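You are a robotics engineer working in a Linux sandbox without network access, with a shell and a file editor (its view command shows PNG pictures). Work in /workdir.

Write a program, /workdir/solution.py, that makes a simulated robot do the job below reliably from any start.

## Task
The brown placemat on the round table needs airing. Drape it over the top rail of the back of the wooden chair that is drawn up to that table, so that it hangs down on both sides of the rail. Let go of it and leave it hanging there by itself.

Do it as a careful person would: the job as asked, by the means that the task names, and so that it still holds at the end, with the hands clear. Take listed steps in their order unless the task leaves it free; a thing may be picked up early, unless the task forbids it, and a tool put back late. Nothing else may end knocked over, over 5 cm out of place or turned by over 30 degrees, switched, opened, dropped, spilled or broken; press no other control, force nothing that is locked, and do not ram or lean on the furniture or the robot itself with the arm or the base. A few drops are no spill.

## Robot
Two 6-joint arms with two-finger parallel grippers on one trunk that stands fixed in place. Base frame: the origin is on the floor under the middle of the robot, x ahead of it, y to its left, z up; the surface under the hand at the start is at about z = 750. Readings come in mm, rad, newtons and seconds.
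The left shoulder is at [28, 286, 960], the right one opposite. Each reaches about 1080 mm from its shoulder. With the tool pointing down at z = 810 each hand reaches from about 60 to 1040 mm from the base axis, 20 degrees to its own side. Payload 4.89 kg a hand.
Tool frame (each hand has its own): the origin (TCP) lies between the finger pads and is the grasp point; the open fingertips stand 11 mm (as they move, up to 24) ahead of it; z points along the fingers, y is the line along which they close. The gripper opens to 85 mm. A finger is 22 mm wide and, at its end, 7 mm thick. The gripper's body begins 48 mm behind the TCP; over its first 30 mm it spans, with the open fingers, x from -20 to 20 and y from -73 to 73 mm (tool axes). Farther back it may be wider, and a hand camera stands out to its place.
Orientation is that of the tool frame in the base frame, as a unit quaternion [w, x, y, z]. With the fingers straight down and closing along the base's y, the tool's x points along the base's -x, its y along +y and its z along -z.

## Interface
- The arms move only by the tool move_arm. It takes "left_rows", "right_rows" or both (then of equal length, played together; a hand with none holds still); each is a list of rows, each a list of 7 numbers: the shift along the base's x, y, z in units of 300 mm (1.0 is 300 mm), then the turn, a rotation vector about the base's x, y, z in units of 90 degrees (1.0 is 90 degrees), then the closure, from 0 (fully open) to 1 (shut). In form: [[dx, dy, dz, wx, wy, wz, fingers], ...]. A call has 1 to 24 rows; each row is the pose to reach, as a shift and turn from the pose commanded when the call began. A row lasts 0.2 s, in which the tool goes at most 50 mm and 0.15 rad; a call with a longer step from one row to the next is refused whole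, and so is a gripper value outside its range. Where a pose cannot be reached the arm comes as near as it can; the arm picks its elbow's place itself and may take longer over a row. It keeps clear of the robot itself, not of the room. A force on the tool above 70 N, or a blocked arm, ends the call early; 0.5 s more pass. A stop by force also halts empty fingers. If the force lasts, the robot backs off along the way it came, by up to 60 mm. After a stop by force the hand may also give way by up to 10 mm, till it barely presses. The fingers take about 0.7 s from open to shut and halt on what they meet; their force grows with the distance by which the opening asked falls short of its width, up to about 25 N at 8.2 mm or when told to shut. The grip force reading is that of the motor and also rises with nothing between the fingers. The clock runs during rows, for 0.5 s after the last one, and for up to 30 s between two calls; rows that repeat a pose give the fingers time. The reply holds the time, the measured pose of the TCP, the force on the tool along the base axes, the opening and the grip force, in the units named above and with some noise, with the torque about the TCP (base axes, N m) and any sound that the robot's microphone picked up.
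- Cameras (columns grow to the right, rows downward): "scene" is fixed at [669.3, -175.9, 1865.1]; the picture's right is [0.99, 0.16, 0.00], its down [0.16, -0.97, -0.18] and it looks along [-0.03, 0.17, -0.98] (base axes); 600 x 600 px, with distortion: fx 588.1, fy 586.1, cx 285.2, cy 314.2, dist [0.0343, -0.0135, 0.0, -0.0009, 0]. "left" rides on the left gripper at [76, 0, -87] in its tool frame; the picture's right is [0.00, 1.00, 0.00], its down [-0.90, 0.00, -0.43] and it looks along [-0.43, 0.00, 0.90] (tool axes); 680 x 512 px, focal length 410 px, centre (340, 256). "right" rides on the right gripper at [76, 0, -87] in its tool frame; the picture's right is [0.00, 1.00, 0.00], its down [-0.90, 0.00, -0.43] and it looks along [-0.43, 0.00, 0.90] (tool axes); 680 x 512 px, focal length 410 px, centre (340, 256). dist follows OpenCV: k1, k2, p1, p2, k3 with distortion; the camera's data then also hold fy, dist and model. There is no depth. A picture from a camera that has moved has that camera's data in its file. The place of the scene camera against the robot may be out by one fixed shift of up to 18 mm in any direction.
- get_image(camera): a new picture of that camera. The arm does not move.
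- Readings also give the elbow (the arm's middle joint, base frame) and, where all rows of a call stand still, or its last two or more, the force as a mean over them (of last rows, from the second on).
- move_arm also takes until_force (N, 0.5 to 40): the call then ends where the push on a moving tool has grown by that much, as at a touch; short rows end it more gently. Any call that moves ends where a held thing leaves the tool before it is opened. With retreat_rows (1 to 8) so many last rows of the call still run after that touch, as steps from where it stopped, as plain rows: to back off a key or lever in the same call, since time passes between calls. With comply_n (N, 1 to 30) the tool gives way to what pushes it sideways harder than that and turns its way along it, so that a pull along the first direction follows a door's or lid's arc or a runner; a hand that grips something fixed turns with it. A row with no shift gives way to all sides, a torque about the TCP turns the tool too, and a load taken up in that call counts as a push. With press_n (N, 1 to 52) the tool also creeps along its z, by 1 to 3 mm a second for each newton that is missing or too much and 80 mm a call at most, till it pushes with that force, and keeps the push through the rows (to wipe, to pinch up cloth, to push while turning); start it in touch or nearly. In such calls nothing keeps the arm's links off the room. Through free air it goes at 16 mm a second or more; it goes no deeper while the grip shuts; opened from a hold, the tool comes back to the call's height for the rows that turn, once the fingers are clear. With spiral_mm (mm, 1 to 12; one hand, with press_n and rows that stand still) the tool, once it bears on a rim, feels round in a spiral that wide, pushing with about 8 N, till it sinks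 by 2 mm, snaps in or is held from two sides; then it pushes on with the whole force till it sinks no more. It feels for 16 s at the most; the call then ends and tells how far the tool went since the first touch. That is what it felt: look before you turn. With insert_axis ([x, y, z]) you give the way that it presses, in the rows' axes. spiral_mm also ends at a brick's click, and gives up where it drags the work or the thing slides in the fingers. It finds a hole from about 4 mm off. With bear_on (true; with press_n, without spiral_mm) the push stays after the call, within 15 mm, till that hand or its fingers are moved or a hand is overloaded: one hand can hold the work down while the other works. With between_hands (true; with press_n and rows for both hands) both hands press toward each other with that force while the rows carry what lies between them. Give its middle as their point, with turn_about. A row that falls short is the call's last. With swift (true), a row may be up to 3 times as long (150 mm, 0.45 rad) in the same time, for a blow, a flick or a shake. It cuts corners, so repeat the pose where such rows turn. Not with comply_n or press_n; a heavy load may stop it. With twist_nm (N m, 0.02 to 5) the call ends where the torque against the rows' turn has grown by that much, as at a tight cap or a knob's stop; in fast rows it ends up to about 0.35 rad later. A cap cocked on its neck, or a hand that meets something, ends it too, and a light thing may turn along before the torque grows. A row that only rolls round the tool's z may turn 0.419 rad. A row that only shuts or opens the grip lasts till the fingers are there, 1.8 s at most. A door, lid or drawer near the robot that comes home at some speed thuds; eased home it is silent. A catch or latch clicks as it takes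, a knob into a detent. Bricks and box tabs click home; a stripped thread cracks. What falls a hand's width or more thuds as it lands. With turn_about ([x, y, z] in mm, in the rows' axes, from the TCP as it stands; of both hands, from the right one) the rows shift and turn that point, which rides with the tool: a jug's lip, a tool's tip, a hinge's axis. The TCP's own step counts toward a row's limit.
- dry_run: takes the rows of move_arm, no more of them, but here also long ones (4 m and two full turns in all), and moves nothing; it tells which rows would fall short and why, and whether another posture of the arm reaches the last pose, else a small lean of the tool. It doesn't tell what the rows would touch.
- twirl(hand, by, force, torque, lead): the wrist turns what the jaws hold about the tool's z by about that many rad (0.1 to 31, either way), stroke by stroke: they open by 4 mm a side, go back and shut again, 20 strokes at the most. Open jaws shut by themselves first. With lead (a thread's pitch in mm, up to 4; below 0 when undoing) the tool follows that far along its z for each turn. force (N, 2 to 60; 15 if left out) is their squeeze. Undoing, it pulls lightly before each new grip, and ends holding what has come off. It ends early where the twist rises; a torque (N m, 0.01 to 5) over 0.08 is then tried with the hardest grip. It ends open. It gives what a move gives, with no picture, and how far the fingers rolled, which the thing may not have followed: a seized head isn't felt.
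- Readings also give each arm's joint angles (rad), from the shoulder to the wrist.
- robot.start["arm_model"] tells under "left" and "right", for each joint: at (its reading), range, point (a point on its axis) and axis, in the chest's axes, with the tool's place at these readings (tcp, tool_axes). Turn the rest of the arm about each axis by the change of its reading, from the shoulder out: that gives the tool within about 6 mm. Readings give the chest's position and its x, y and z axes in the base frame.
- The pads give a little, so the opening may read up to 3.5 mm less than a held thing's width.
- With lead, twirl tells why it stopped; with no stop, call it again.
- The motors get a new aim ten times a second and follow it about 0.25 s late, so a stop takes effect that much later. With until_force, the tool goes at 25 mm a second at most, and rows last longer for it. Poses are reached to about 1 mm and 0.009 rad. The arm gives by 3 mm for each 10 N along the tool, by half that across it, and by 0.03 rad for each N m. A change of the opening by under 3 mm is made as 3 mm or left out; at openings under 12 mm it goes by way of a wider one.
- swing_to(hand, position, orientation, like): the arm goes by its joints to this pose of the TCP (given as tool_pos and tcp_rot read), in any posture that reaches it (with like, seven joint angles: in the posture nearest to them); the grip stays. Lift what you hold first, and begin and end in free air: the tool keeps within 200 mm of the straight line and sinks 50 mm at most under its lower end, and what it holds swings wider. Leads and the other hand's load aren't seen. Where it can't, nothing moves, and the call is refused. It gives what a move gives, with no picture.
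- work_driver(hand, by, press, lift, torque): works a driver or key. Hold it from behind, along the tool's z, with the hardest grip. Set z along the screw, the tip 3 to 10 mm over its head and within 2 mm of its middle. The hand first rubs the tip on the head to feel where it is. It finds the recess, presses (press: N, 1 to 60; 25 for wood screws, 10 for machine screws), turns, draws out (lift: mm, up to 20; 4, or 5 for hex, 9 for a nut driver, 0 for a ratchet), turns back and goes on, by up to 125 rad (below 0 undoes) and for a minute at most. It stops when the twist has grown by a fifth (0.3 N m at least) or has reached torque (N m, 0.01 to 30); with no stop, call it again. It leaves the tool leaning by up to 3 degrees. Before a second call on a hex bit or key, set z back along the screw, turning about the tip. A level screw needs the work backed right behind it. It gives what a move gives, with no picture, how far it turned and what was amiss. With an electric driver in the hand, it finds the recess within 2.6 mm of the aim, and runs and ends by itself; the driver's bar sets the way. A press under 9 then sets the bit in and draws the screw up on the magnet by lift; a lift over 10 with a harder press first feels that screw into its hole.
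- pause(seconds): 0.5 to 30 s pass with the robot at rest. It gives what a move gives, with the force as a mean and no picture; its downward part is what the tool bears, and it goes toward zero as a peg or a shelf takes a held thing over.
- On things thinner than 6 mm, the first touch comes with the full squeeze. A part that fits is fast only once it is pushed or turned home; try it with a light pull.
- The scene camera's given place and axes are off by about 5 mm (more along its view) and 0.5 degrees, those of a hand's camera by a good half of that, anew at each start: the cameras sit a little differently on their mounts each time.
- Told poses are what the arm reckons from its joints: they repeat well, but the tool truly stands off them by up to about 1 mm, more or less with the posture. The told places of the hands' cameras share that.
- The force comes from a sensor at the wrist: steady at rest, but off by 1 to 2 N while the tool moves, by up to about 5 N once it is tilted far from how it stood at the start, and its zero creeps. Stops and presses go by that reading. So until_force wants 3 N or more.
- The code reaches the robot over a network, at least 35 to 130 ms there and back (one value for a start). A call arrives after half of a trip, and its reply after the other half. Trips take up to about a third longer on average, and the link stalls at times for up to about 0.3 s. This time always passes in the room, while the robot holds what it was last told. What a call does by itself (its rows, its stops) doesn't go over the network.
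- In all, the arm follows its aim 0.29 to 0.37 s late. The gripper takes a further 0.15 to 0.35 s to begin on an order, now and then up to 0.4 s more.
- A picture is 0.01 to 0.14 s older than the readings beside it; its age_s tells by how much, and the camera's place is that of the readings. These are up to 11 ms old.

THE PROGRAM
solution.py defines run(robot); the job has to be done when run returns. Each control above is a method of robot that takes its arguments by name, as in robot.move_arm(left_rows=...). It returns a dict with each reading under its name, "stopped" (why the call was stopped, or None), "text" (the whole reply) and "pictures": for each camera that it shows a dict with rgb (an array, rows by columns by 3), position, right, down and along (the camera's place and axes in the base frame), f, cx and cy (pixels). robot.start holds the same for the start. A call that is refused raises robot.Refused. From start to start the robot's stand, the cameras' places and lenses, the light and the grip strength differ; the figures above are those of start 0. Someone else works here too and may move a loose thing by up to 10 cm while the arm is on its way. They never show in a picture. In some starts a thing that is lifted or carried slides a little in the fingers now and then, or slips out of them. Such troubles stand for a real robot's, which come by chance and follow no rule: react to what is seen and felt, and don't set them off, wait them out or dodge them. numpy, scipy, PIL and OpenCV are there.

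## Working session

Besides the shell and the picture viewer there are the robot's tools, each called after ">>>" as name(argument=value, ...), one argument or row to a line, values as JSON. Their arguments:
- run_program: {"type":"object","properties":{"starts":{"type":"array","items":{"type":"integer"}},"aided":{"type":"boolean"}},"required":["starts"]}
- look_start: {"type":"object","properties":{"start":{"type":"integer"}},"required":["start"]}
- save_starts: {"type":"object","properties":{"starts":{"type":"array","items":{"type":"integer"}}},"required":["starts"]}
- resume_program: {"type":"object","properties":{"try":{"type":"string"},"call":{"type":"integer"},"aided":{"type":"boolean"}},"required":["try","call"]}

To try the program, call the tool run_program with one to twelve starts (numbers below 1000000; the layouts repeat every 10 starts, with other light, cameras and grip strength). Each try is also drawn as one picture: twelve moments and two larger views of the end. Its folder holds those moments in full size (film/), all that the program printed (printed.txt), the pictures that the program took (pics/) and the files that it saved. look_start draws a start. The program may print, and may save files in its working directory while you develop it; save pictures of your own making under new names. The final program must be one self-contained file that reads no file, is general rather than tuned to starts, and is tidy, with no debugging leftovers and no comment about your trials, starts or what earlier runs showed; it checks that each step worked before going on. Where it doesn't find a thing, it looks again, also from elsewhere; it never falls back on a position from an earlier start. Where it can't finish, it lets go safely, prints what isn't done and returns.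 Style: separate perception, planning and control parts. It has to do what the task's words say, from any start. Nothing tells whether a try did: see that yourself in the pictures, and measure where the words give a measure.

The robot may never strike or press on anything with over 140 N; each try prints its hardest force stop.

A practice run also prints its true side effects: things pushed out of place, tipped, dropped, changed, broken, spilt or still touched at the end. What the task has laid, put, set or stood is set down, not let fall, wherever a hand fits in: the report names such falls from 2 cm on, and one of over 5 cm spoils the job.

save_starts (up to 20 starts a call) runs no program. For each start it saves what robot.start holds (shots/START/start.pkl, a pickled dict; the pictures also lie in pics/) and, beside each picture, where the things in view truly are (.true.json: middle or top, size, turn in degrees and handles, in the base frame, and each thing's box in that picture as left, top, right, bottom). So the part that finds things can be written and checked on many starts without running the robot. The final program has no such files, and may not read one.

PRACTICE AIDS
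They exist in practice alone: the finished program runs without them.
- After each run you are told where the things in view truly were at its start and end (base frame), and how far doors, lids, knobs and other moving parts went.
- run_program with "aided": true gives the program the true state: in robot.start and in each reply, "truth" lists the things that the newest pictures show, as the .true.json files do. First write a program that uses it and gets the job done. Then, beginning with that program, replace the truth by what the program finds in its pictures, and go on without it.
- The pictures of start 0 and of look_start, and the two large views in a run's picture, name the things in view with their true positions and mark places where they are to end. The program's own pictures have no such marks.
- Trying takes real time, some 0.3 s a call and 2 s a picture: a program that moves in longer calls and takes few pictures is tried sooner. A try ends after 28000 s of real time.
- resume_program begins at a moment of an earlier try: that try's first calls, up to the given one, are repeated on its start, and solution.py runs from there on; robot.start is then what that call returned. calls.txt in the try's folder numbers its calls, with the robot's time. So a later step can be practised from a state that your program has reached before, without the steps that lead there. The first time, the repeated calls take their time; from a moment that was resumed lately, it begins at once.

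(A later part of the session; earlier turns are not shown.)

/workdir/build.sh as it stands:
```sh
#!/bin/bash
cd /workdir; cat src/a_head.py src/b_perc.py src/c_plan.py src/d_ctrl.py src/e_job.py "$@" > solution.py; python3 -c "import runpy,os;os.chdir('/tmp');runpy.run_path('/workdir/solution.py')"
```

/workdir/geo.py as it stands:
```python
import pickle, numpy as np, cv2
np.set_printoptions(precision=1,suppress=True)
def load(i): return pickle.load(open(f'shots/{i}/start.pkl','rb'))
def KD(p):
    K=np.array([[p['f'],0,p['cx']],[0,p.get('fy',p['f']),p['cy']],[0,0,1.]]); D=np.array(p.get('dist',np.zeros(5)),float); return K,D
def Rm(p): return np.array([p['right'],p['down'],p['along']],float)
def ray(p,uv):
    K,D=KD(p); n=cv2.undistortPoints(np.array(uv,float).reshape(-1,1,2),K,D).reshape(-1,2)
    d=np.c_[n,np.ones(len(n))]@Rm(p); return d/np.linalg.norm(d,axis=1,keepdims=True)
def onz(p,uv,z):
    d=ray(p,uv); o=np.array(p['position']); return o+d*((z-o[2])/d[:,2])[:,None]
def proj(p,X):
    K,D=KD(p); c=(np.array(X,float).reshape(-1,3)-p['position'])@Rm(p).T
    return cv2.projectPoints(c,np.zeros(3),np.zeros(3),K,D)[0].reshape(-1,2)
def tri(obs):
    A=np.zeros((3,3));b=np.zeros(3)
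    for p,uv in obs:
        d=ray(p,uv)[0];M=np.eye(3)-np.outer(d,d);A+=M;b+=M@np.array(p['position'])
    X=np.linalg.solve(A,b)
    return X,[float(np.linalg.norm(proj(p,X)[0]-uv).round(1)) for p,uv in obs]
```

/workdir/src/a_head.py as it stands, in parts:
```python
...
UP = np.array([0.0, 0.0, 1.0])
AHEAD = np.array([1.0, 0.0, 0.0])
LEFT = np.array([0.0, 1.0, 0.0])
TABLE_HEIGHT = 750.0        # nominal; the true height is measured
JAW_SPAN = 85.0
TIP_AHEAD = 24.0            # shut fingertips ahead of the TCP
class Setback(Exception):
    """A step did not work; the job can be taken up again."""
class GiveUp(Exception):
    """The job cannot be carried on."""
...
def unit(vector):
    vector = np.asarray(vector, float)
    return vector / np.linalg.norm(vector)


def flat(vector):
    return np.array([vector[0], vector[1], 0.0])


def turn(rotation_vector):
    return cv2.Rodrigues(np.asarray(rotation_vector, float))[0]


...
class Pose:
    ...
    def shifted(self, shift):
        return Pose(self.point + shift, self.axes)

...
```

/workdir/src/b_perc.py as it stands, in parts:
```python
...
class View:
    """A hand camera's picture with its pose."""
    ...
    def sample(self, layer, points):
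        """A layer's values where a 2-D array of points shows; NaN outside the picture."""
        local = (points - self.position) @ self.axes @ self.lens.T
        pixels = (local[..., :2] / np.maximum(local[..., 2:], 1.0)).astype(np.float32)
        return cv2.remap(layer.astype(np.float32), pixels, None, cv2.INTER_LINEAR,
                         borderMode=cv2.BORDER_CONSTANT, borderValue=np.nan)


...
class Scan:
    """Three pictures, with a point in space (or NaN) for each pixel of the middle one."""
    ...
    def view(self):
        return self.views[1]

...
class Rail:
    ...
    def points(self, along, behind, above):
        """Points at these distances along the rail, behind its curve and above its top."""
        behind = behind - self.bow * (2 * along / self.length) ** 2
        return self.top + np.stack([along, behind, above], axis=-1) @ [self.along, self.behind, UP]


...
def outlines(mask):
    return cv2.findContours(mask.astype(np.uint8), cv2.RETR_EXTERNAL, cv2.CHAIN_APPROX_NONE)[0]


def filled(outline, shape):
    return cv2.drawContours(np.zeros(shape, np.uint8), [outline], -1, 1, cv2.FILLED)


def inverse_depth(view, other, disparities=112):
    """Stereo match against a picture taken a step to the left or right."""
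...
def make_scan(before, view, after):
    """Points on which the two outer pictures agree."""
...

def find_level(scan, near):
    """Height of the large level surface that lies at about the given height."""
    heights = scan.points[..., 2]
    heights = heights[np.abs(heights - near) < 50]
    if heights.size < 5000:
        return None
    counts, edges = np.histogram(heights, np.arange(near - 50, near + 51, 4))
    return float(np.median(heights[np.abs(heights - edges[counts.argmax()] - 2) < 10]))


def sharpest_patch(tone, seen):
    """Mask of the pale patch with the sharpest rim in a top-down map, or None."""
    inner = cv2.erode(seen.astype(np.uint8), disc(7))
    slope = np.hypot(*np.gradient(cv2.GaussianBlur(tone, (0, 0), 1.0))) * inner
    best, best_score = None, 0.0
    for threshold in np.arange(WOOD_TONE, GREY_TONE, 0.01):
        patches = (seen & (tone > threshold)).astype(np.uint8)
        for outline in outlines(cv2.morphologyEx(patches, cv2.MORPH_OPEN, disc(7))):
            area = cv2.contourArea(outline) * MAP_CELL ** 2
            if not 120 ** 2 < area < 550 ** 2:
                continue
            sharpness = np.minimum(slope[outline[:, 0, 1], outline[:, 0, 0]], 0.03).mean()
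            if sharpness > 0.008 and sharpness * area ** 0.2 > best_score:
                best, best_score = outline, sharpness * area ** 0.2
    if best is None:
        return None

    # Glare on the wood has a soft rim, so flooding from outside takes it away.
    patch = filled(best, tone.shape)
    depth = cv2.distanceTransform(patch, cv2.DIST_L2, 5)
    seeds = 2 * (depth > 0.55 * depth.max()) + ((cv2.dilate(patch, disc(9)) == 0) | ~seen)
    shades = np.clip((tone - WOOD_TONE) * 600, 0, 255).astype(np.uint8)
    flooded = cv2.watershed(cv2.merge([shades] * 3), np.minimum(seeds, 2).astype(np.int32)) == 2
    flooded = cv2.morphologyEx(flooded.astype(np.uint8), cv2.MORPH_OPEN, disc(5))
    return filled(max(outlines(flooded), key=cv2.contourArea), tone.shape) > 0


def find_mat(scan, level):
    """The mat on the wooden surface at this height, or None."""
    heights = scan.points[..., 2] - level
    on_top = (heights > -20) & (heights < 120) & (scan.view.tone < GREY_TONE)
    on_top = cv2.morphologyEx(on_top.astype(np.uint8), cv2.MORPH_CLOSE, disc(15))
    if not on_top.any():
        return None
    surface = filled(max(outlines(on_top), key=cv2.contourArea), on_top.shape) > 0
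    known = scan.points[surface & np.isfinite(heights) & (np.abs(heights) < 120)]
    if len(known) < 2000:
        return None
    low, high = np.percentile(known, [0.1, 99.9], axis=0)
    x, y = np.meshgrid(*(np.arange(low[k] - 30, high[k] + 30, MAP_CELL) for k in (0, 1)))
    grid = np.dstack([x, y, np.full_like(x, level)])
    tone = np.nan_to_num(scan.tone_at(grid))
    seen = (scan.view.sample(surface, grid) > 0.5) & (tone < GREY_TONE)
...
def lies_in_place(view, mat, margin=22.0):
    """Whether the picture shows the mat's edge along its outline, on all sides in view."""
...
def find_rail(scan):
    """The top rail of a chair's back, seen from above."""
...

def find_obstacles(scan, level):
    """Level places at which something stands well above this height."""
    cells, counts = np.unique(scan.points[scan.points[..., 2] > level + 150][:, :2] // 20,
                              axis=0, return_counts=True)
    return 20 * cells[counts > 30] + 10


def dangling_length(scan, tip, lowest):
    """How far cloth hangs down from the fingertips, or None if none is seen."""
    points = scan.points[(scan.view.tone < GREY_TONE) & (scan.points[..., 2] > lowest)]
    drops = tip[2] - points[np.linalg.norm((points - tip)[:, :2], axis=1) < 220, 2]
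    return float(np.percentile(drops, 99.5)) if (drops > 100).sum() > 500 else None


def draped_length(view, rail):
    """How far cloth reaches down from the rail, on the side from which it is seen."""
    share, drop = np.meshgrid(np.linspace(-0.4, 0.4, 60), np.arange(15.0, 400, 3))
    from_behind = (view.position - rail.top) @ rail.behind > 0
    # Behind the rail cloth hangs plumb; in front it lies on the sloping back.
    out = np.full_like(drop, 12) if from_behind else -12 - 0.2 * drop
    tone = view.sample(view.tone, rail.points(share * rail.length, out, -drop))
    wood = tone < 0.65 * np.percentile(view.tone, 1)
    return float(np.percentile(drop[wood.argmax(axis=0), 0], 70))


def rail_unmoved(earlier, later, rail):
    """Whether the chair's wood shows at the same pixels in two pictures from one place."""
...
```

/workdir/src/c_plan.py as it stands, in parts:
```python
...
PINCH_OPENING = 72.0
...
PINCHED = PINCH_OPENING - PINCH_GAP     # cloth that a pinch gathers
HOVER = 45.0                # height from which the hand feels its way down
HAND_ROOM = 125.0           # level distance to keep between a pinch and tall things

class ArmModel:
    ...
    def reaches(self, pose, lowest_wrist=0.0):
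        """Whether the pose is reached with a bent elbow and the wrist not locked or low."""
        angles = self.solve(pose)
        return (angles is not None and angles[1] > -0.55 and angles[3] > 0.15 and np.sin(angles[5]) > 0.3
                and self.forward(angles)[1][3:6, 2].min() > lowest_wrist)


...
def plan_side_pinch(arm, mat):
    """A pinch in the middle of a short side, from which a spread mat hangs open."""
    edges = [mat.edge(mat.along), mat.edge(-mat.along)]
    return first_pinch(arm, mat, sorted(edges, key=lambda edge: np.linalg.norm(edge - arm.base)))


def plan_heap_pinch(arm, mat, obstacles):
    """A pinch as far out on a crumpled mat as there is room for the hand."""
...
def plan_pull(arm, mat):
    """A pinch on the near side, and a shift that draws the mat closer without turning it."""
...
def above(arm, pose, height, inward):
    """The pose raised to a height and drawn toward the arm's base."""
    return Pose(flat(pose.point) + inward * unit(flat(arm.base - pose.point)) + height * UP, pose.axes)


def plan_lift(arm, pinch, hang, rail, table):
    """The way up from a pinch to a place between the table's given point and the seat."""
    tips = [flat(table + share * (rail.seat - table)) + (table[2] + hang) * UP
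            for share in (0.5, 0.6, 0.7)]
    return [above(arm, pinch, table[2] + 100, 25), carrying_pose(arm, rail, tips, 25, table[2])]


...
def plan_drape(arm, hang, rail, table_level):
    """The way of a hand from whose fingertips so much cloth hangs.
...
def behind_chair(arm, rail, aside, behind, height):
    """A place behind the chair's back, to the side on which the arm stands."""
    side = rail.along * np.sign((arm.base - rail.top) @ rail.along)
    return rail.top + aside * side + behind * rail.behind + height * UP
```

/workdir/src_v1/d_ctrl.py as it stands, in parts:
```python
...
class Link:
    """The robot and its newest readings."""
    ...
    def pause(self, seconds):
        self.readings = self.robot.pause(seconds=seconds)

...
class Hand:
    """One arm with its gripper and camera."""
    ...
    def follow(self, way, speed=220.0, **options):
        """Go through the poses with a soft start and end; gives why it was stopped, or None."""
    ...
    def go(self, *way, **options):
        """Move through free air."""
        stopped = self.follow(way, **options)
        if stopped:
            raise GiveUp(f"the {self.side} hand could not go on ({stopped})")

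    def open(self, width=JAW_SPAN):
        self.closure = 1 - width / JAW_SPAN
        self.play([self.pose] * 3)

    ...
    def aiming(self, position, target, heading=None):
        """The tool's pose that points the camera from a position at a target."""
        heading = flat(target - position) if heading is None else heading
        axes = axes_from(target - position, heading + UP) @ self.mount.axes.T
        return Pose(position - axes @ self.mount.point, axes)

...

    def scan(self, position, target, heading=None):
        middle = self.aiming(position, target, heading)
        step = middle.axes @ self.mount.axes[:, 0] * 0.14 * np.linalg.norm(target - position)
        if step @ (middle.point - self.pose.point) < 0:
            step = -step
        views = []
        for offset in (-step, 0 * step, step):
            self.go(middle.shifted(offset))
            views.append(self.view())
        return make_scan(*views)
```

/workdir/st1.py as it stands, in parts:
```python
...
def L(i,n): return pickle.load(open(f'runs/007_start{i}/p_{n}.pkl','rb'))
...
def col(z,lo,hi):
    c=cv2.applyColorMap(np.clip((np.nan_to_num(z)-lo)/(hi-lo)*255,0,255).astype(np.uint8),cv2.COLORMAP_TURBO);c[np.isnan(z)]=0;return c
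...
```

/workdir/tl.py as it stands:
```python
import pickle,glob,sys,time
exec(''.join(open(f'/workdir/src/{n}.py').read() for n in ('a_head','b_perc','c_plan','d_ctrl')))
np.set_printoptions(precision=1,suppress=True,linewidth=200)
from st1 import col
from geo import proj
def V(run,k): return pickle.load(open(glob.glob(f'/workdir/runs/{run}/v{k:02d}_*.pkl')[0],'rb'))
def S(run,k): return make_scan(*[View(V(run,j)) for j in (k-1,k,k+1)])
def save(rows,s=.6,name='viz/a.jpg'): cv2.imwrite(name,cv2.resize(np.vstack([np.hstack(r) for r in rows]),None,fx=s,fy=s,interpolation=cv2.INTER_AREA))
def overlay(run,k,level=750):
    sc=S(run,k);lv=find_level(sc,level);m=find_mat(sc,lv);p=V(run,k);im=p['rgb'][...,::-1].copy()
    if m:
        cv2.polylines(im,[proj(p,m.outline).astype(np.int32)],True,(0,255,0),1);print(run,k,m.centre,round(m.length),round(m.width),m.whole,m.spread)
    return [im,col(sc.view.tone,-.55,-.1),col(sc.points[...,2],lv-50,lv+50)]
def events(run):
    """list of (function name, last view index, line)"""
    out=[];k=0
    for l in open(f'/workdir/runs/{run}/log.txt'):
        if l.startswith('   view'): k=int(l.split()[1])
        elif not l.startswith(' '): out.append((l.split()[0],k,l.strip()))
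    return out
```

View /workdir/viz/a.jpg

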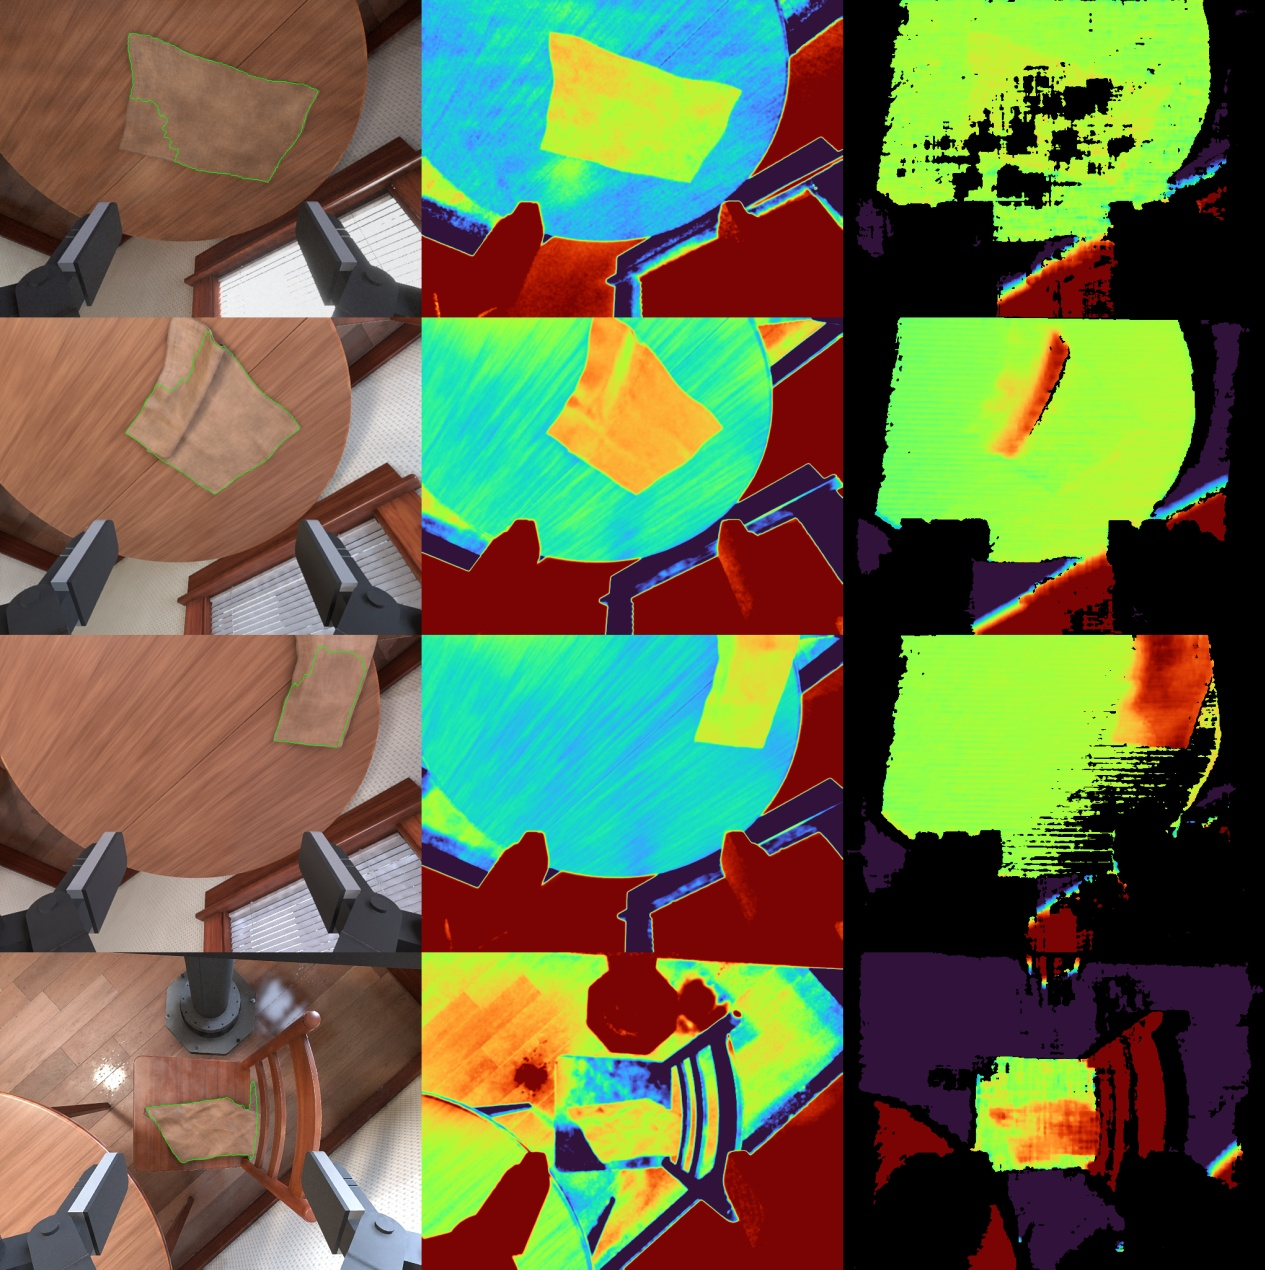

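```bash
cd /workdir && cat > t_g7.py <<'E'
from tl import *
rows=[];a=[];b=[];c=[]
for s in (1,2,3,5):
    run=f'010_start{s}';ev=events(run)
    k=[k for nm,k,l in ev if nm=='dangling_length'][0];sc=S(run,k-1)
    a.append(sc.view.rgb[::-1,::-1,::-1]);b.append(col(sc.points[...,2],800,1450)[::-1,::-1])
    k=[k for nm,k,l in ev if nm=='draped_length'][-1];c.append(View(V(run,k)).rgb[::-1,::-1,::-1])
save([a,b,c],.55)
E
python3 t_g7.py
```

```text
(no output)
```

View /workdir/viz/a.jpg

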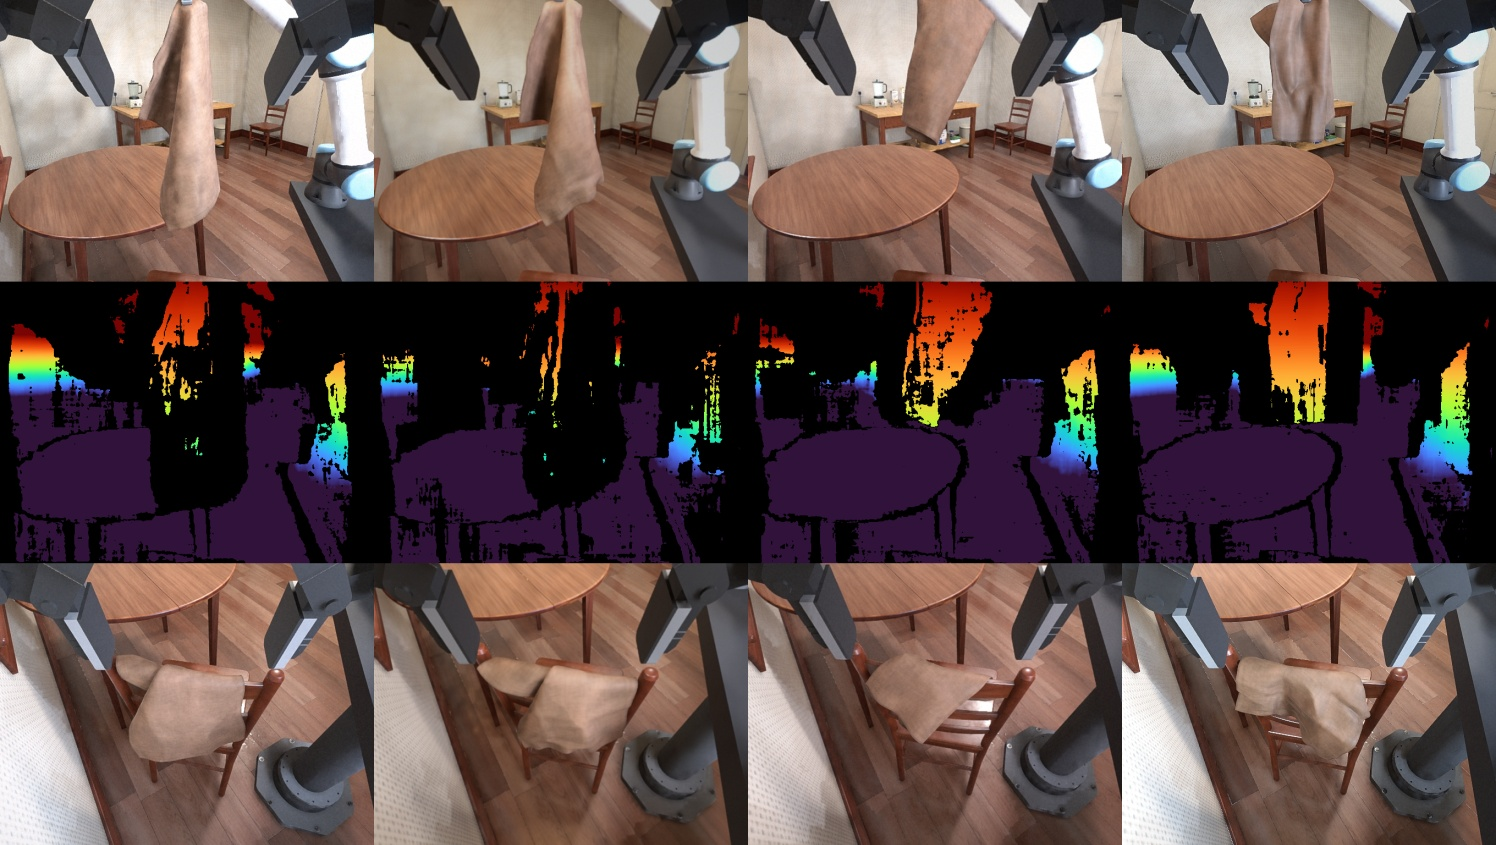

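```bash
cd /workdir && python3 - <<'E'
p='src/b_perc.py';s=open(p).read()
i=s.index("    if best is None:\n        return None\n\n    # Glare");j=s.index("def find_mat")
s=s[:i]+"    return None if best is None else filled(best, tone.shape) > 0\n\n\n"+s[j:]
s=s.replace("surface = filled(max(outlines(on_top), key=cv2.contourArea), on_top.shape) > 0","surface = filled(cv2.convexHull(max(outlines(on_top), key=cv2.contourArea)), on_top.shape) > 0")
i=s.index("def dangling_length");j=s.index("def draped_length")
s=s[:i]+'''def dangling_length(scan, tip):
    """How far below the fingertips the room shows again behind the cloth, or None."""
    camera = scan.view.position
    aside, drop = np.meshgrid(np.arange(-100.0, 101, 5), np.arange(100.0, 540, 5))
    below_tip = tip + aside[..., None] * unit(np.cross(UP, tip - camera)) - drop[..., None] * UP
    distances = np.linalg.norm((scan.points - camera)[..., :2], axis=-1)
    beyond = distances > np.linalg.norm(flat(tip - camera)) + 170
    clear = scan.view.sample(beyond, below_tip).mean(axis=1) > 0.7
    return float(drop[clear.argmax(), 0]) if clear.any() else None


'''+s[j:]
s=s.replace('''    wood = tone < 0.65 * np.percentile(view.tone, 1)
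''','''    wood = ~(tone > 0.65 * np.percentile(view.tone, 1))
    wood[-1] = True
''')
open(p,'w').write(s)

p='src/d_ctrl.py';s=open(p).read()
i=s.index("    def scan(self")
s=s[:i]+'''    def scan(self, position, target, heading=None):
        """Three pictures side by side, from as near to the position as the arm can take them."""
        easy = self.arm.base + 480 * unit(flat(position - self.arm.base)) + position[2] * UP
        for place in np.linspace(position, easy, 6):
            middle = self.aiming(place, target, heading)
            step = middle.axes @ self.mount.axes[:, 0] * 0.14 * np.linalg.norm(target - place)
            poses = [middle.shifted(-step), middle, middle.shifted(step)]
            if all(self.arm.reaches(pose) for pose in poses):
                break
        if step @ (middle.point - self.pose.point) < 0:
            poses.reverse()
        views = []
        for pose in poses:
            self.go(pose)
            views.append(self.view())
        return make_scan(*views)


'''
open(p,'w').write(s)
E
cat > t_g8.py <<'E'
from tl import *
import re
for s in (1,2,3,5,6):
    run=f'010_start{s}';ev=events(run);L=open(f'runs/{run}/log.txt').read().split('\n')
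    for i,l in enumerate(L):
        if l.startswith('dangling'):
            k=[int(x.split()[1]) for x in L[:i] if x.startswith('   view')][-1]
            tcp=np.array(eval(re.search(r'\[.*?\]',[x for x in L[:i] if ' right ' in x and 'view' not in x][-1]).group()))
            print(s,l,dangling_length(S(run,k-1),tcp+[0,17,-17]))
    r=find_rail(S(run,2));print('   ',[round(draped_length(View(V(run,k)),r)) for n,k,l in ev if n=='draped_length'])
for run in sorted(glob.glob('runs/00[89]*')+glob.glob('runs/010*')):
    run=run[5:];sc=S(run,5);lv=find_level(sc,750);m=find_mat(sc,lv);print(run[-2:],round(m.length),round(m.width),int(m.whole),int(m.spread),end=' | ')
print()
rows=[overlay('010_start2',5)[:1]]
for s,n in ((1,1),(3,1),(5,-1),(1,2),(2,3),(3,2),(6,1)):
    run=f'010_start{s}';ks=[k for nm,k,l in events(run) if nm=='find_mat' and 'None' not in l]
    rows.append(overlay(run,ks[n]-1,750 if s<5 else 448)[:1])
save([sum(rows[:4],[]),sum(rows[4:],[])],.58)
E
python3 t_g8.py
```

```text
1 dangling_length 364.4 None
    [128, 399]
2 dangling_length 425.4 None
    [204, 382]
3 dangling_length 277.9 320.0
    [169, 240]
5 dangling_length 268.9 310.0
5 dangling_length 224.0 425.0
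    [15, 132, 396]
6 dangling_length 284.7 340.0
    [138, 222]
20 467 325 1 1 | 21 462 324 1 1 | 22 464 324 1 1 | 23 468 327 1 1 | 24 462 322 1 1 | 25 469 327 1 1 | 26 465 322 1 1 | 27 463 322 1 1 | 28 462 323 1 1 | 29 462 321 1 1 | 30 459 319 1 1 | 31 465 324 1 1 | 40 467 325 1 1 | 41 462 322 1 1 | 42 464 322 1 1 | 43 464 323 1 1 | 44 463 322 1 1 | 45 466 325 1 1 | 46 464 323 1 1 | 47 462 321 1 1 | 48 465 324 1 1 | 49 463 322 1 1 | 50 461 321 1 1 | 51 464 324 1 1 | t0 463 321 1 1 | t1 468 325 1 1 | t2 467 326 1 1 | t3 463 321 1 1 | t4 463 323 1 1 | t5 464 323 1 1 | t6 463 321 1 1 | t7 465 323 1 1 | t8 469 328 1 1 | t9 467 326 1 1 | 
010_start2 5 [ 982.5 -410.6  748.7] 467 326 True True
010_start1 9 [ 934.7 -419.6  755.2] 357 314 False False
010_start3 9 [ 832.  -161.4  739.1] 247 165 False False
010_start5 31 [573.7  29.8 449.8] 340 196 True False
010_start1 12 [ 937.6 -419.3  750.1] 360 315 True False
010_start2 15 [ 820.8 -331.   747.4] 330 223 True False
010_start3 12 [ 789.3 -168.3  743.1] 338 170 False False
010_start6 16 [556.7 100.4 451.8] 320 236 True False
```

View /workdir/viz/a.jpg

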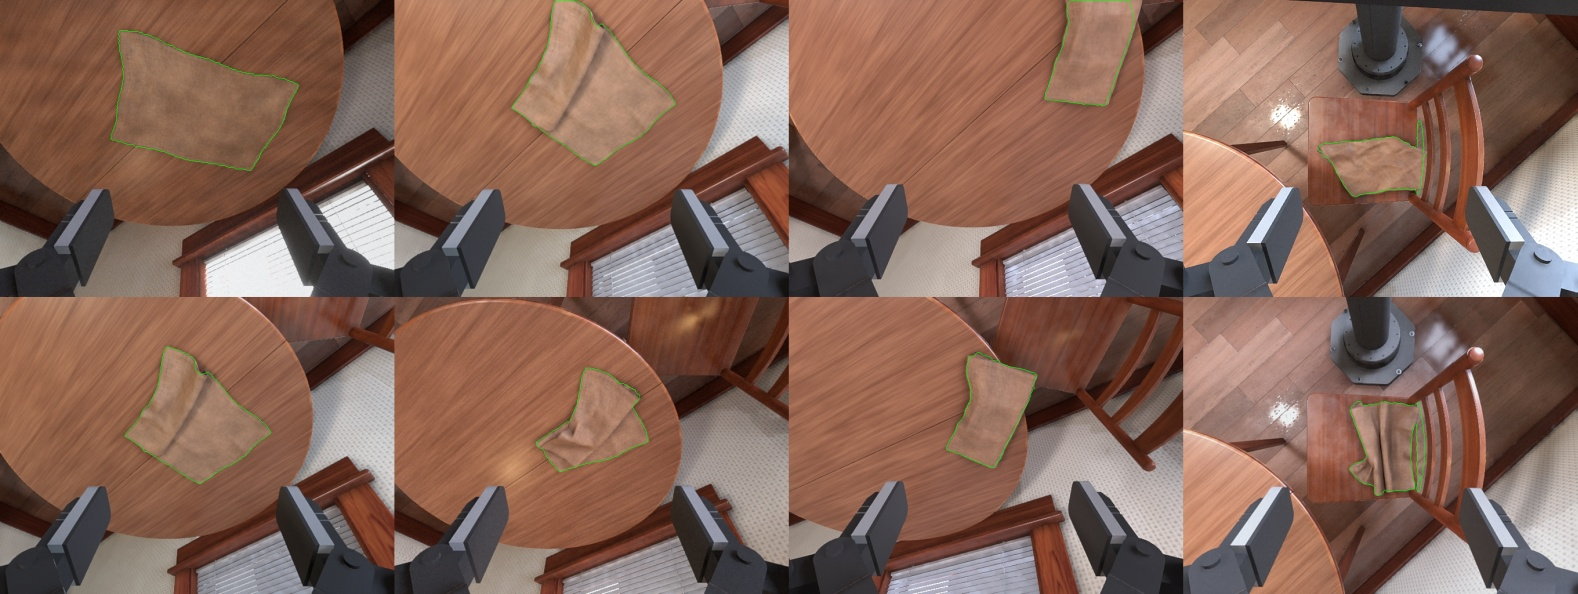

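```bash
cd /workdir && cat > t_g9.py <<'E'
from tl import *
rows=[]
for s in (1,2):
    run=f'010_start{s}';k=[k for nm,k,l in events(run) if nm=='dangling_length'][0];vs=[View(V(run,j)) for j in (k-2,k-1,k)]
    a,b=inverse_depth(vs[1],vs[0]),inverse_depth(vs[1],vs[2])
    rows.append([v.rgb[::-1,::-1,::-1][:,170:540] for v in vs]+[col(1/x,400,800)[::-1,::-1][:,170:540] for x in (a,b)])
save(rows,.75)
E
python3 t_g9.py
```

```text
(no output)
```

View /workdir/viz/a.jpg

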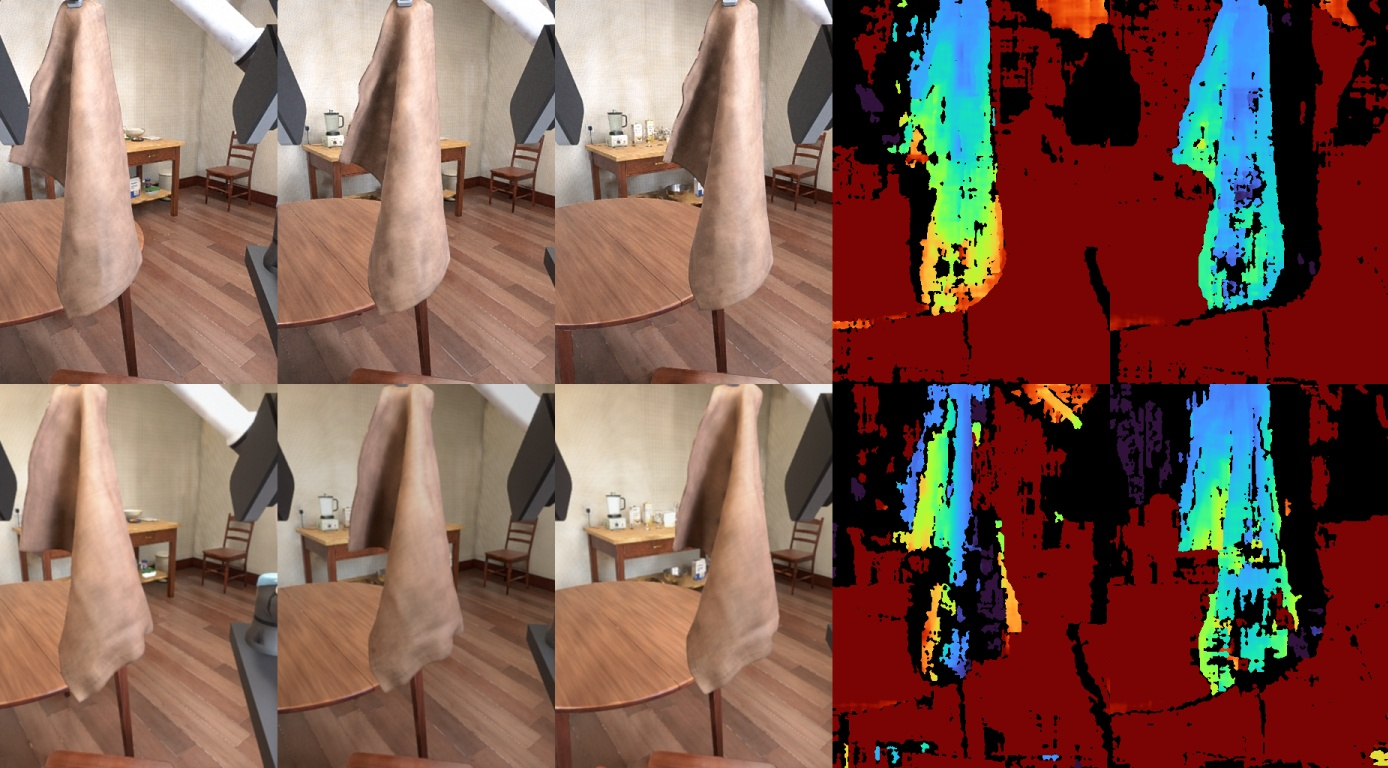

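```bash
cd /workdir && cat > t_g10.py <<'E'
from tl import *
import re
old=inverse_depth
def mk(k,sig,raw):
  def inverse_depth2(view, other, disparities=112):
    to_view = view.lens @ view.axes.T @ other.axes @ np.linalg.inv(other.lens)
    def prep(rgb):
        l=np.log(cv2.GaussianBlur(rgb.astype(np.float32),(0,0),0.8)+20)
        base=cv2.GaussianBlur(l.mean(2),(0,0),sig)[...,None]
        return np.clip(128+k*(l-raw*base-(1-raw)*np.median(base)),0,255).astype(np.uint8)
    pair = [prep(view.rgb), cv2.warpPerspective(prep(other.rgb), to_view, view.tone.shape[::-1])]
    step = (other.position - view.position) @ view.axes[:, 0]
    order = 1 if step > 0 else -1
    pair = [cv2.copyMakeBorder(rgb[:, ::order].copy(),0, 0, disparities, 0, cv2.BORDER_CONSTANT) for rgb in pair]
    matcher = cv2.StereoSGBM_create(0, disparities, 5, P1=600, P2=3600, disp12MaxDiff=1,uniquenessRatio=8, speckleWindowSize=60, speckleRange=1,mode=cv2.STEREO_SGBM_MODE_HH4)
    disparity = matcher.compute(*pair)[:, disparities:][:, ::order] / 16.0
    return np.where(disparity > 6, disparity, np.nan) / (view.lens[0, 0] * abs(step))
  return inverse_depth2
runs=[r[5:] for r in sorted(glob.glob('runs/009*')+glob.glob('runs/010*'))]
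for name,f in (('old',old),('k130 s12',mk(130,12,1)),('k200 s6',mk(200,6,1)),('k130 s30',mk(130,30,1))):
    inverse_depth=f;cov=[];R=[];tb=[];none=0
    for run in runs:
        s=int(run.split('start')[1])%10%3;off=np.array([[0,0,0],[0,-71,0],[-36,-36,0]][s])
        for k in [k for n,k,l in events(run) if n=='find_rail'][:2]:
            sc=S(run,k-1);r=find_rail(sc)
            if not r: none+=1;continue
            R.append(np.r_[r.top-off,r.length,r.bow,np.degrees(np.arctan2(-r.behind[0],r.behind[1]))])
            a=np.linspace(-170,170,100)[None];cov.append((sc.view.sample(sc.points[...,2]>800,r.points(a,0*a,0*a))>.5).mean())
        sc=S(run,5);tb.append((np.abs(sc.points[...,2]-750)<25).mean())
    R=np.array(R);print(name,'none',none,'rail cov',np.mean(cov).round(2),np.min(cov),'table',np.mean(tb).round(2),np.min(tb).round(2),R.mean(0),R.std(0),np.abs(R-R.mean(0)).max(0))
E
python3 t_g10.py
```

```text
old none 0 rail cov 0.92 0.57 table 0.48 0.37 [549.4 266.1 849.3 366.6  30.8   2.9] [2.1 2.8 4.1 1.9 3.5 0.3] [ 5.1  9.8 11.1  4.9 15.   0.8]
k130 s12 none 0 rail cov 0.92 0.57 table 0.48 0.37 [549.4 266.1 849.3 366.6  30.8   2.9] [2.1 2.8 4.1 1.9 3.5 0.3] [ 5.1  9.8 11.1  4.9 15.   0.8]
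k200 s6 none 0 rail cov 0.92 0.57 table 0.48 0.37 [549.4 266.1 849.3 366.6  30.8   2.9] [2.1 2.8 4.1 1.9 3.5 0.3] [ 5.1  9.8 11.1  4.9 15.   0.8]
k130 s30 none 0 rail cov 0.92 0.57 table 0.48 0.37 [549.4 266.1 849.3 366.6  30.8   2.9] [2.1 2.8 4.1 1.9 3.5 0.3] [ 5.1  9.8 11.1  4.9 15.   0.8]
```

```bash
cd /workdir && sed -i 's/^    inverse_depth=f;/    tl.inverse_depth=f;/; s/^import re/import re,tl/' t_g10.py && python3 t_g10.py
```

```text
old none 0 rail cov 0.92 0.57 table 0.48 0.37 [549.4 266.1 849.3 366.6  30.8   2.9] [2.1 2.8 4.1 1.9 3.5 0.3] [ 5.1  9.8 11.1  4.9 15.   0.8]
k130 s12 none 0 rail cov 0.88 0.6 table 0.49 0.4 [545.8 266.6 849.6 358.   29.1   3.3] [2.9 2.5 3.6 2.5 2.5 0.5] [ 8.2  6.  10.2  5.5  6.1  1.1]
k200 s6 none 0 rail cov 0.83 0.56 table 0.48 0.4 [546.1 267.1 849.9 360.1  29.9   3.1] [2.5 3.2 3.7 2.1 2.9 0.6] [ 7.2  6.3 10.   5.6  7.4  1.8]
k130 s30 none 0 rail cov 0.9 0.71 table 0.49 0.41 [547.9 266.5 849.2 361.9  31.4   3. ] [2.6 2.3 3.6 3.1 2.3 0.4] [ 5.2  4.8 10.5  6.9  5.9  0.7]
```

```bash
cd /workdir && python3 - <<'E'
p='src/b_perc.py';s=open(p).read()
i=s.index("def inverse_depth");j=s.index("def find_level")
s=s[:i]+'''def evenly_lit(rgb):
    """A picture with its exposure taken out."""
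    logs = np.log(cv2.GaussianBlur(rgb.astype(np.float32), (0, 0), 0.8) + 20)
    logs -= cv2.GaussianBlur(logs.mean(axis=2), (0, 0), 30)[..., None]
    return np.clip(128 + 130 * logs, 0, 255).astype(np.uint8)


def inverse_depth(view, other, disparities=112):
    """Stereo match against a picture taken a step to the left or right."""
    to_view = view.lens @ view.axes.T @ other.axes @ np.linalg.inv(other.lens)
    pair = [evenly_lit(view.rgb), cv2.warpPerspective(evenly_lit(other.rgb), to_view, view.tone.shape[::-1])]
    step = (other.position - view.position) @ view.axes[:, 0]
    order = 1 if step > 0 else -1
    pair = [cv2.copyMakeBorder(rgb[:, ::order].copy(), 0, 0, disparities, 0, cv2.BORDER_CONSTANT)
            for rgb in pair]
    matcher = cv2.StereoSGBM_create(0, disparities, 5, P1=600, P2=3600, disp12MaxDiff=1,
                                    uniquenessRatio=8, speckleWindowSize=60, speckleRange=1,
                                    mode=cv2.STEREO_SGBM_MODE_HH4)
    disparity = matcher.compute(*pair)[:, disparities:][:, ::order] / 16.0
    return np.where(disparity > 6, disparity, np.nan) / (view.lens[0, 0] * abs(step))


def make_scan(views, tolerance=2.5):
    """Points on which the two outer pictures agree to within so many pixels."""
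    before, view, after = views
    first, second = inverse_depth(view, before), inverse_depth(view, after)
    pixel = 2 / (view.lens[0, 0] * np.linalg.norm(after.position - before.position))
    depth = np.where(np.abs(first - second) < tolerance * pixel, 2 / (first + second), np.nan)
    rows, columns = np.indices(depth.shape)
    rays = np.dstack([columns, rows, np.ones_like(rows)]) @ np.linalg.inv(view.lens).T
    return Scan(views, view.position + (rays * depth[..., None]) @ view.axes.T)


'''+s[j:]
i=s.index("def dangling_length");j=s.index("def draped_length")
s=s[:i]+'''def dangling_length(views, tip):
    """How far cloth hangs down from the fingertips, or None if none is seen."""
    scan = make_scan(views, tolerance=20)       # it sways between the pictures
    near = np.linalg.norm((scan.points - tip)[..., :2], axis=-1) < 170
    aside, drop = np.meshgrid(np.arange(-170.0, 171, 5), np.arange(100.0, 521, 5))
    across = unit(np.cross(UP, tip - scan.view.position))
    cloth = scan.view.sample(near, tip + aside[..., None] * across - drop[..., None] * UP) > 0.5
    filled_rows = cloth.sum(axis=1) >= 4
    return float(drop[filled_rows, 0].max()) if filled_rows.sum() > 10 else None


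'''+s[j:]
open(p,'w').write(s)

p='src/d_ctrl.py';s=open(p).read()
s=s.replace("def scan(self, position, target, heading=None):","def three_views(self, position, target, heading=None):")
s=s.replace("        return make_scan(*views)","        return views")
open(p,'w').write(s)
s=open('tl.py').read()
s=s.replace("def S(run,k): return make_scan(*[View(V(run,j)) for j in (k-1,k,k+1)])","def VS(run,k): return [View(V(run,j)) for j in (k-1,k,k+1)]\ndef S(run,k): return make_scan(VS(run,k))")
open('tl.py','w').write(s)
E
cat > src/e_job.py <<'E'
# =============================================================================
# The job
# =============================================================================

ATTEMPTS = 8
LEAST_DRAPE = 80.0          # the mat has to hang down this far on each side
LONGEST_HANG = 500.0        # of a placemat held by a corner
SHORTEST_HANG = 330.0       # a placemat that hangs less far from the hand is doubled up


class Job:
    def __init__(self, robot):
        self.link = Link(robot)
        self.worker, self.watcher = Hand(self.link, "right"), Hand(self.link, "left")
        self.table_level = TABLE_HEIGHT
        self.rail = None
        self.first_mat = None       # the mat as it was first seen
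        self.reached_for = None     # the mat's centre when the hand last went for it
        self.put_down = None        # the pinch at which the mat last lay open on the table
        self.way_back = []          # the worker's poses since it went for the mat
        self.unfoldings = 0

    # ---- Looking

    def stand_aside(self):
        """Take the watcher out of the worker's way, with the rail in view."""
        hand = self.watcher
        hand.go(hand.aiming(behind_chair(hand.arm, self.rail, 150, 330, 500), self.rail.top))

    def look_for_rail(self):
        ahead = self.watcher.arm.base / 2 + 500 * AHEAD + (TABLE_HEIGHT + 100) * UP
        looks = [(ahead + shift, AHEAD) for shift in (0, -120 * LEFT, -120 * AHEAD, 100 * LEFT)]
        if self.rail:
            looks.insert(0, (self.rail.top - 50 * self.rail.behind, self.rail.along))
        for target, heading in looks:
            rail = find_rail(make_scan(self.watcher.three_views(target + 470 * UP, target, heading)))
            if rail:
                self.rail = rail
                self.stand_aside()
                return
        raise GiveUp("the chair's back was not found")

    def look_down(self, target, distance):
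        """The worker's scan of a place from above, from this much nearer to its base."""
        way = unit(flat(target - self.worker.arm.base))
        position = flat(target) - distance * way + (self.table_level + 600) * UP
        return make_scan(self.worker.three_views(position, target + 40 * way))

    def look_on_table(self, place, distance):
        scan = self.look_down(flat(place) + self.table_level * UP, distance)
        self.table_level = find_level(scan, TABLE_HEIGHT) or self.table_level
        return find_mat(scan, self.table_level)

    def look_for_mat(self):
        """The mat on the table or else on the seat, and the tall things around it."""
        for bearing, reach in ((0, 1000), (0.3, 850), (-0.3, 950), (0.25, 1050)):
            mat = self.look_on_table(self.worker.arm.base + reach * turn(bearing * UP) @ AHEAD, 420)
            if mat and not (mat.whole and mat.spread):
                mat = self.look_on_table(mat.centre, 520) or mat
            if mat:
                return mat, np.zeros((0, 2))
            if self.first_mat:
                scan = self.look_down(self.rail.seat, 200)
                mat = find_mat(scan, self.rail.seat[2])
                if mat:
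                    return mat, find_obstacles(scan, self.rail)
        raise GiveUp("the placemat was found neither on the table nor on the seat")

    def lies_open(self, mat):
        first = self.first_mat
        return mat.whole and mat.spread and mat.length * mat.width > 0.92 * first.length * first.width

    def measure_hang(self):
        hand, pose = self.watcher, self.worker.pose
        tip = pose.point + TIP_AHEAD * pose.axes[:, 2]
        for height in (450, 350):
            self.link.pause(3)
            position = behind_chair(hand.arm, self.rail, 70, 300, height)
            hang = dangling_length(hand.three_views(position, tip - 300 * UP), tip)
            self.stand_aside()
            if hang:
                return hang
        raise Setback("no cloth is seen hanging from the hand")

    def is_draped(self):
        rail, target = self.rail, self.rail.top - 90 * UP
        self.worker.go(self.worker.aiming(rail.top - 400 * rail.behind + 220 * UP, target))
        self.watcher.go(self.watcher.aiming(behind_chair(self.watcher.arm, rail, 60, 300, 330), target))
        return all(draped_length(hand.view(), rail) > LEAST_DRAPE for hand in (self.worker, self.watcher))

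    # ---- Handling

    def take_hold(self, pinch, mat):
        hand, seat, lies_open = self.worker, flat(self.rail.seat), self.lies_open(mat)
        found_again = self.reached_for is not None and np.linalg.norm(mat.centre - self.reached_for) < 15
        watched = lies_open and not found_again
        self.reached_for = mat.centre
        if watched:
            beyond = mat.centre + 150 * unit(flat(mat.centre) - seat)
            self.watcher.go(self.watcher.aiming(seat + (self.table_level + 500) * UP, beyond))
        hand.closure = 1 - PINCH_OPENING / JAW_SPAN
        self.way_back = [pinch.shifted(PUT_DOWN_HEIGHT * UP)]
        hand.go(above(hand.arm, pinch, self.table_level + 200, 100),
                pinch.shifted((HOVER if lies_open else 2 * HOVER) * UP))
        if not hand.follow([pinch.shifted(-15 * UP)], until_force=4):
            raise Setback("the fingers met nothing")
        if watched and not lies_in_place(self.watcher.view(), mat):
            raise Setback("the placemat is no longer where it was seen")
        if not hand.pinch():
            raise Setback("the fingers shut on nothing")
        self.stand_aside()

    def carry(self, way, **options):
        stopped = self.worker.follow(way, **options)
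        if stopped:
            self.link.pause(0.5)
        if not self.worker.holds:
            raise Setback("the placemat slipped out of the fingers")
        if stopped and "until_force" not in options:
            raise Setback(f"the placemat could not be carried on ({stopped})")
        self.way_back += way

    def let_go(self):
        hand = self.worker
        self.way_back = []
        if hand.closure == 1.0:
            hand.open(42)
        back = hand.pose.shifted(-130 * hand.pose.axes[:, 2])
        hand.follow([back, above(hand.arm, back, max(back.point[2], self.table_level + 130), 0)])
        hand.closure = 0.0

    def back_out(self):
        """Lay down what is held by the way that it came, and take the hand clear."""
        if self.worker.holds:
            self.worker.follow(self.way_back[::-1], speed=150)
        if self.way_back:
            self.let_go()

    # ---- Steps

    def draw_closer(self, mat):
        pinch, shift = plan_pull(self.worker.arm, mat)
        self.take_hold(pinch, mat)
        raised = self.worker.pose.shifted(8 * UP)
        self.carry([raised, raised.shifted(shift)], speed=100)
        self.let_go()

    def lift(self, pinch, hang):
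        table = flat(self.first_mat.centre) + self.table_level * UP
        way = plan_lift(self.worker.arm, pinch, hang or LONGEST_HANG, self.rail, table)
        self.carry(way, speed=180)
        if self.put_down:
            self.way_back = [self.put_down.shifted(PUT_DOWN_HEIGHT * UP), way[-1]]

    def bring_to_chair(self, hang):
        """Hold the mat above the seat; gives the plan for the chair as it then stands."""
        arm, waiting = self.worker.arm, self.worker.pose
        for _ in range(3):
            self.look_for_rail()
            earlier = self.watcher.view()
            if hang is None:
                self.carry([plan_drape(arm, LONGEST_HANG, self.rail, self.table_level).ready], speed=180)
                hang = self.measure_hang()
                if hang < SHORTEST_HANG and self.unfoldings < 2:
                    self.unfoldings += 1
                    raise Setback("the placemat hangs doubled up")
            plan = plan_drape(arm, hang, self.rail, self.table_level)
            self.carry([plan.ready], speed=180)
            if rail_unmoved(earlier, self.watcher.view(), self.rail):
                return plan
            self.carry([waiting], speed=180)
        raise GiveUp("the chair does not stay in one place")

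    def drape(self, plan):
        try:
            self.carry(plan.cross, speed=130)
            self.carry(plan.lower, speed=150)
            self.carry(plan.lay, until_force=6)
        except Setback:
            # A mat that has slipped this late may have landed over the rail.
            if self.worker.holds:
                raise
        self.let_go()
        if not self.is_draped():
            raise Setback("the placemat does not hang down on both sides of the rail")

    def attempt(self):
        """One go at the job; tells whether it is done."""
        mat, obstacles = self.look_for_mat()
        self.first_mat = self.first_mat or mat
        if self.lies_open(mat):
            pinch, hang = plan_side_pinch(self.worker.arm, mat), mat.length - PINCHED
            self.put_down = pinch or self.put_down
        else:
            pinch, hang = plan_heap_pinch(self.worker.arm, mat, obstacles), None
        if pinch is None and len(obstacles):
            raise GiveUp("there is no room to take hold of the placemat on the seat")
        if pinch is None:
            self.draw_closer(mat)
            return False
        self.take_hold(pinch, mat)
        self.lift(pinch, hang)
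        self.drape(self.bring_to_chair(hang))
        return True

    def do(self):
        self.look_for_rail()
        for _ in range(ATTEMPTS):
            try:
                if self.attempt():
                    return
            except Setback as setback:
                print(f"Starting over: {setback}.")
                self.back_out()
                self.stand_aside()
        raise GiveUp("no attempt worked")


def run(robot):
    job = Job(robot)
    try:
        job.do()
        print("The placemat hangs over the chair's top rail.")
    except (GiveUp, robot.Refused) as reason:
        print(f"Not done: the placemat is not draped over the rail, since {reason}.")
        with suppress(robot.Refused):
            job.back_out()
E
python3 - <<'E'
p='/workdir/src/b_perc.py';s=open(p).read()
i=s.index("def find_obstacles");j=s.index("def dangling_length")
s=s[:i]+'''def find_obstacles(scan, rail):
    """Where on the floor plan things stand higher than the seat, the chair's back included."""
    tall = scan.points[scan.points[..., 2] > rail.seat[2] + 150]
    cells, counts = np.unique(tall[:, :2] // 20, axis=0, return_counts=True)
    along = np.linspace(-0.5, 0.5, 15) * rail.length
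    back = rail.points(along, np.full_like(along, -60), np.zeros_like(along))
    return np.vstack([20 * cells[counts > 30] + 10, back[:, :2]])


'''+s[j:]
open(p,'w').write(s)
p='/workdir/src/c_plan.py';s=open(p).read()
s=s.replace("HAND_ROOM =","PUT_DOWN_HEIGHT = 30.0      # of the TCP over the table when cloth is let go there\nHAND_ROOM =")
open(p,'w').write(s)
E
cat > t_g8.py <<'E'
from tl import *
import re
for s in (1,2,3,5,6):
    run=f'010_start{s}';ev=events(run);L=open(f'runs/{run}/log.txt').read().split('\n')
    for i,l in enumerate(L):
        if l.startswith('dangling'):
            k=[int(x.split()[1]) for x in L[:i] if x.startswith('   view')][-1]
            tcp=np.array(eval(re.search(r'\[.*?\]',[x for x in L[:i] if ' right ' in x and 'view' not in x][-1]).group()))
            print(s,l,dangling_length(VS(run,k-1),tcp+[0,17,-17]),[t for t in V(run,k)['truth']][0].get('own_corners'),tcp)
E
python3 t_g8.py
```

```text
1 dangling_length 364.4 520.0 [[559.0, -37.0, 1427.0], [660.0, 22.0, 1194.0], [595.0, 43.0, 926.0], [484.0, -138.0, 1031.0]] [ 562.9  -52.4 1444.6]
2 dangling_length 425.4 520.0 [[546.0, 82.0, 931.0], [463.0, -103.0, 1034.0], [513.0, -2.0, 1437.0], [608.0, 62.0, 1189.0]] [ 525.4  -12.4 1451. ]
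3 dangling_length 277.9 300.0 [[590.0, 27.0, 1432.0], [638.0, 28.0, 1192.0], [619.0, -28.0, 1180.0], [511.0, 18.0, 1427.0]] [ 566.9   20.9 1451.1]
5 dangling_length 268.9 300.0 [[658.0, -11.0, 1410.0], [561.0, -7.0, 1137.0], [585.0, 90.0, 1161.0], [566.0, 39.0, 1459.0]] [ 528.6  -15.  1447.7]
5 dangling_length 224.0 405.0 [[482.0, 68.0, 1055.0], [666.0, -89.0, 1182.0], [574.0, -6.0, 1357.0], [560.0, -6.0, 1258.0]] [ 530.5  -14.9 1448.8]
6 dangling_length 284.7 320.0 [[553.0, 166.0, 1271.0], [629.0, -4.0, 1077.0], [518.0, 95.0, 1187.0], [553.0, 60.0, 1440.0]] [ 561.1   19.2 1453.2]
```

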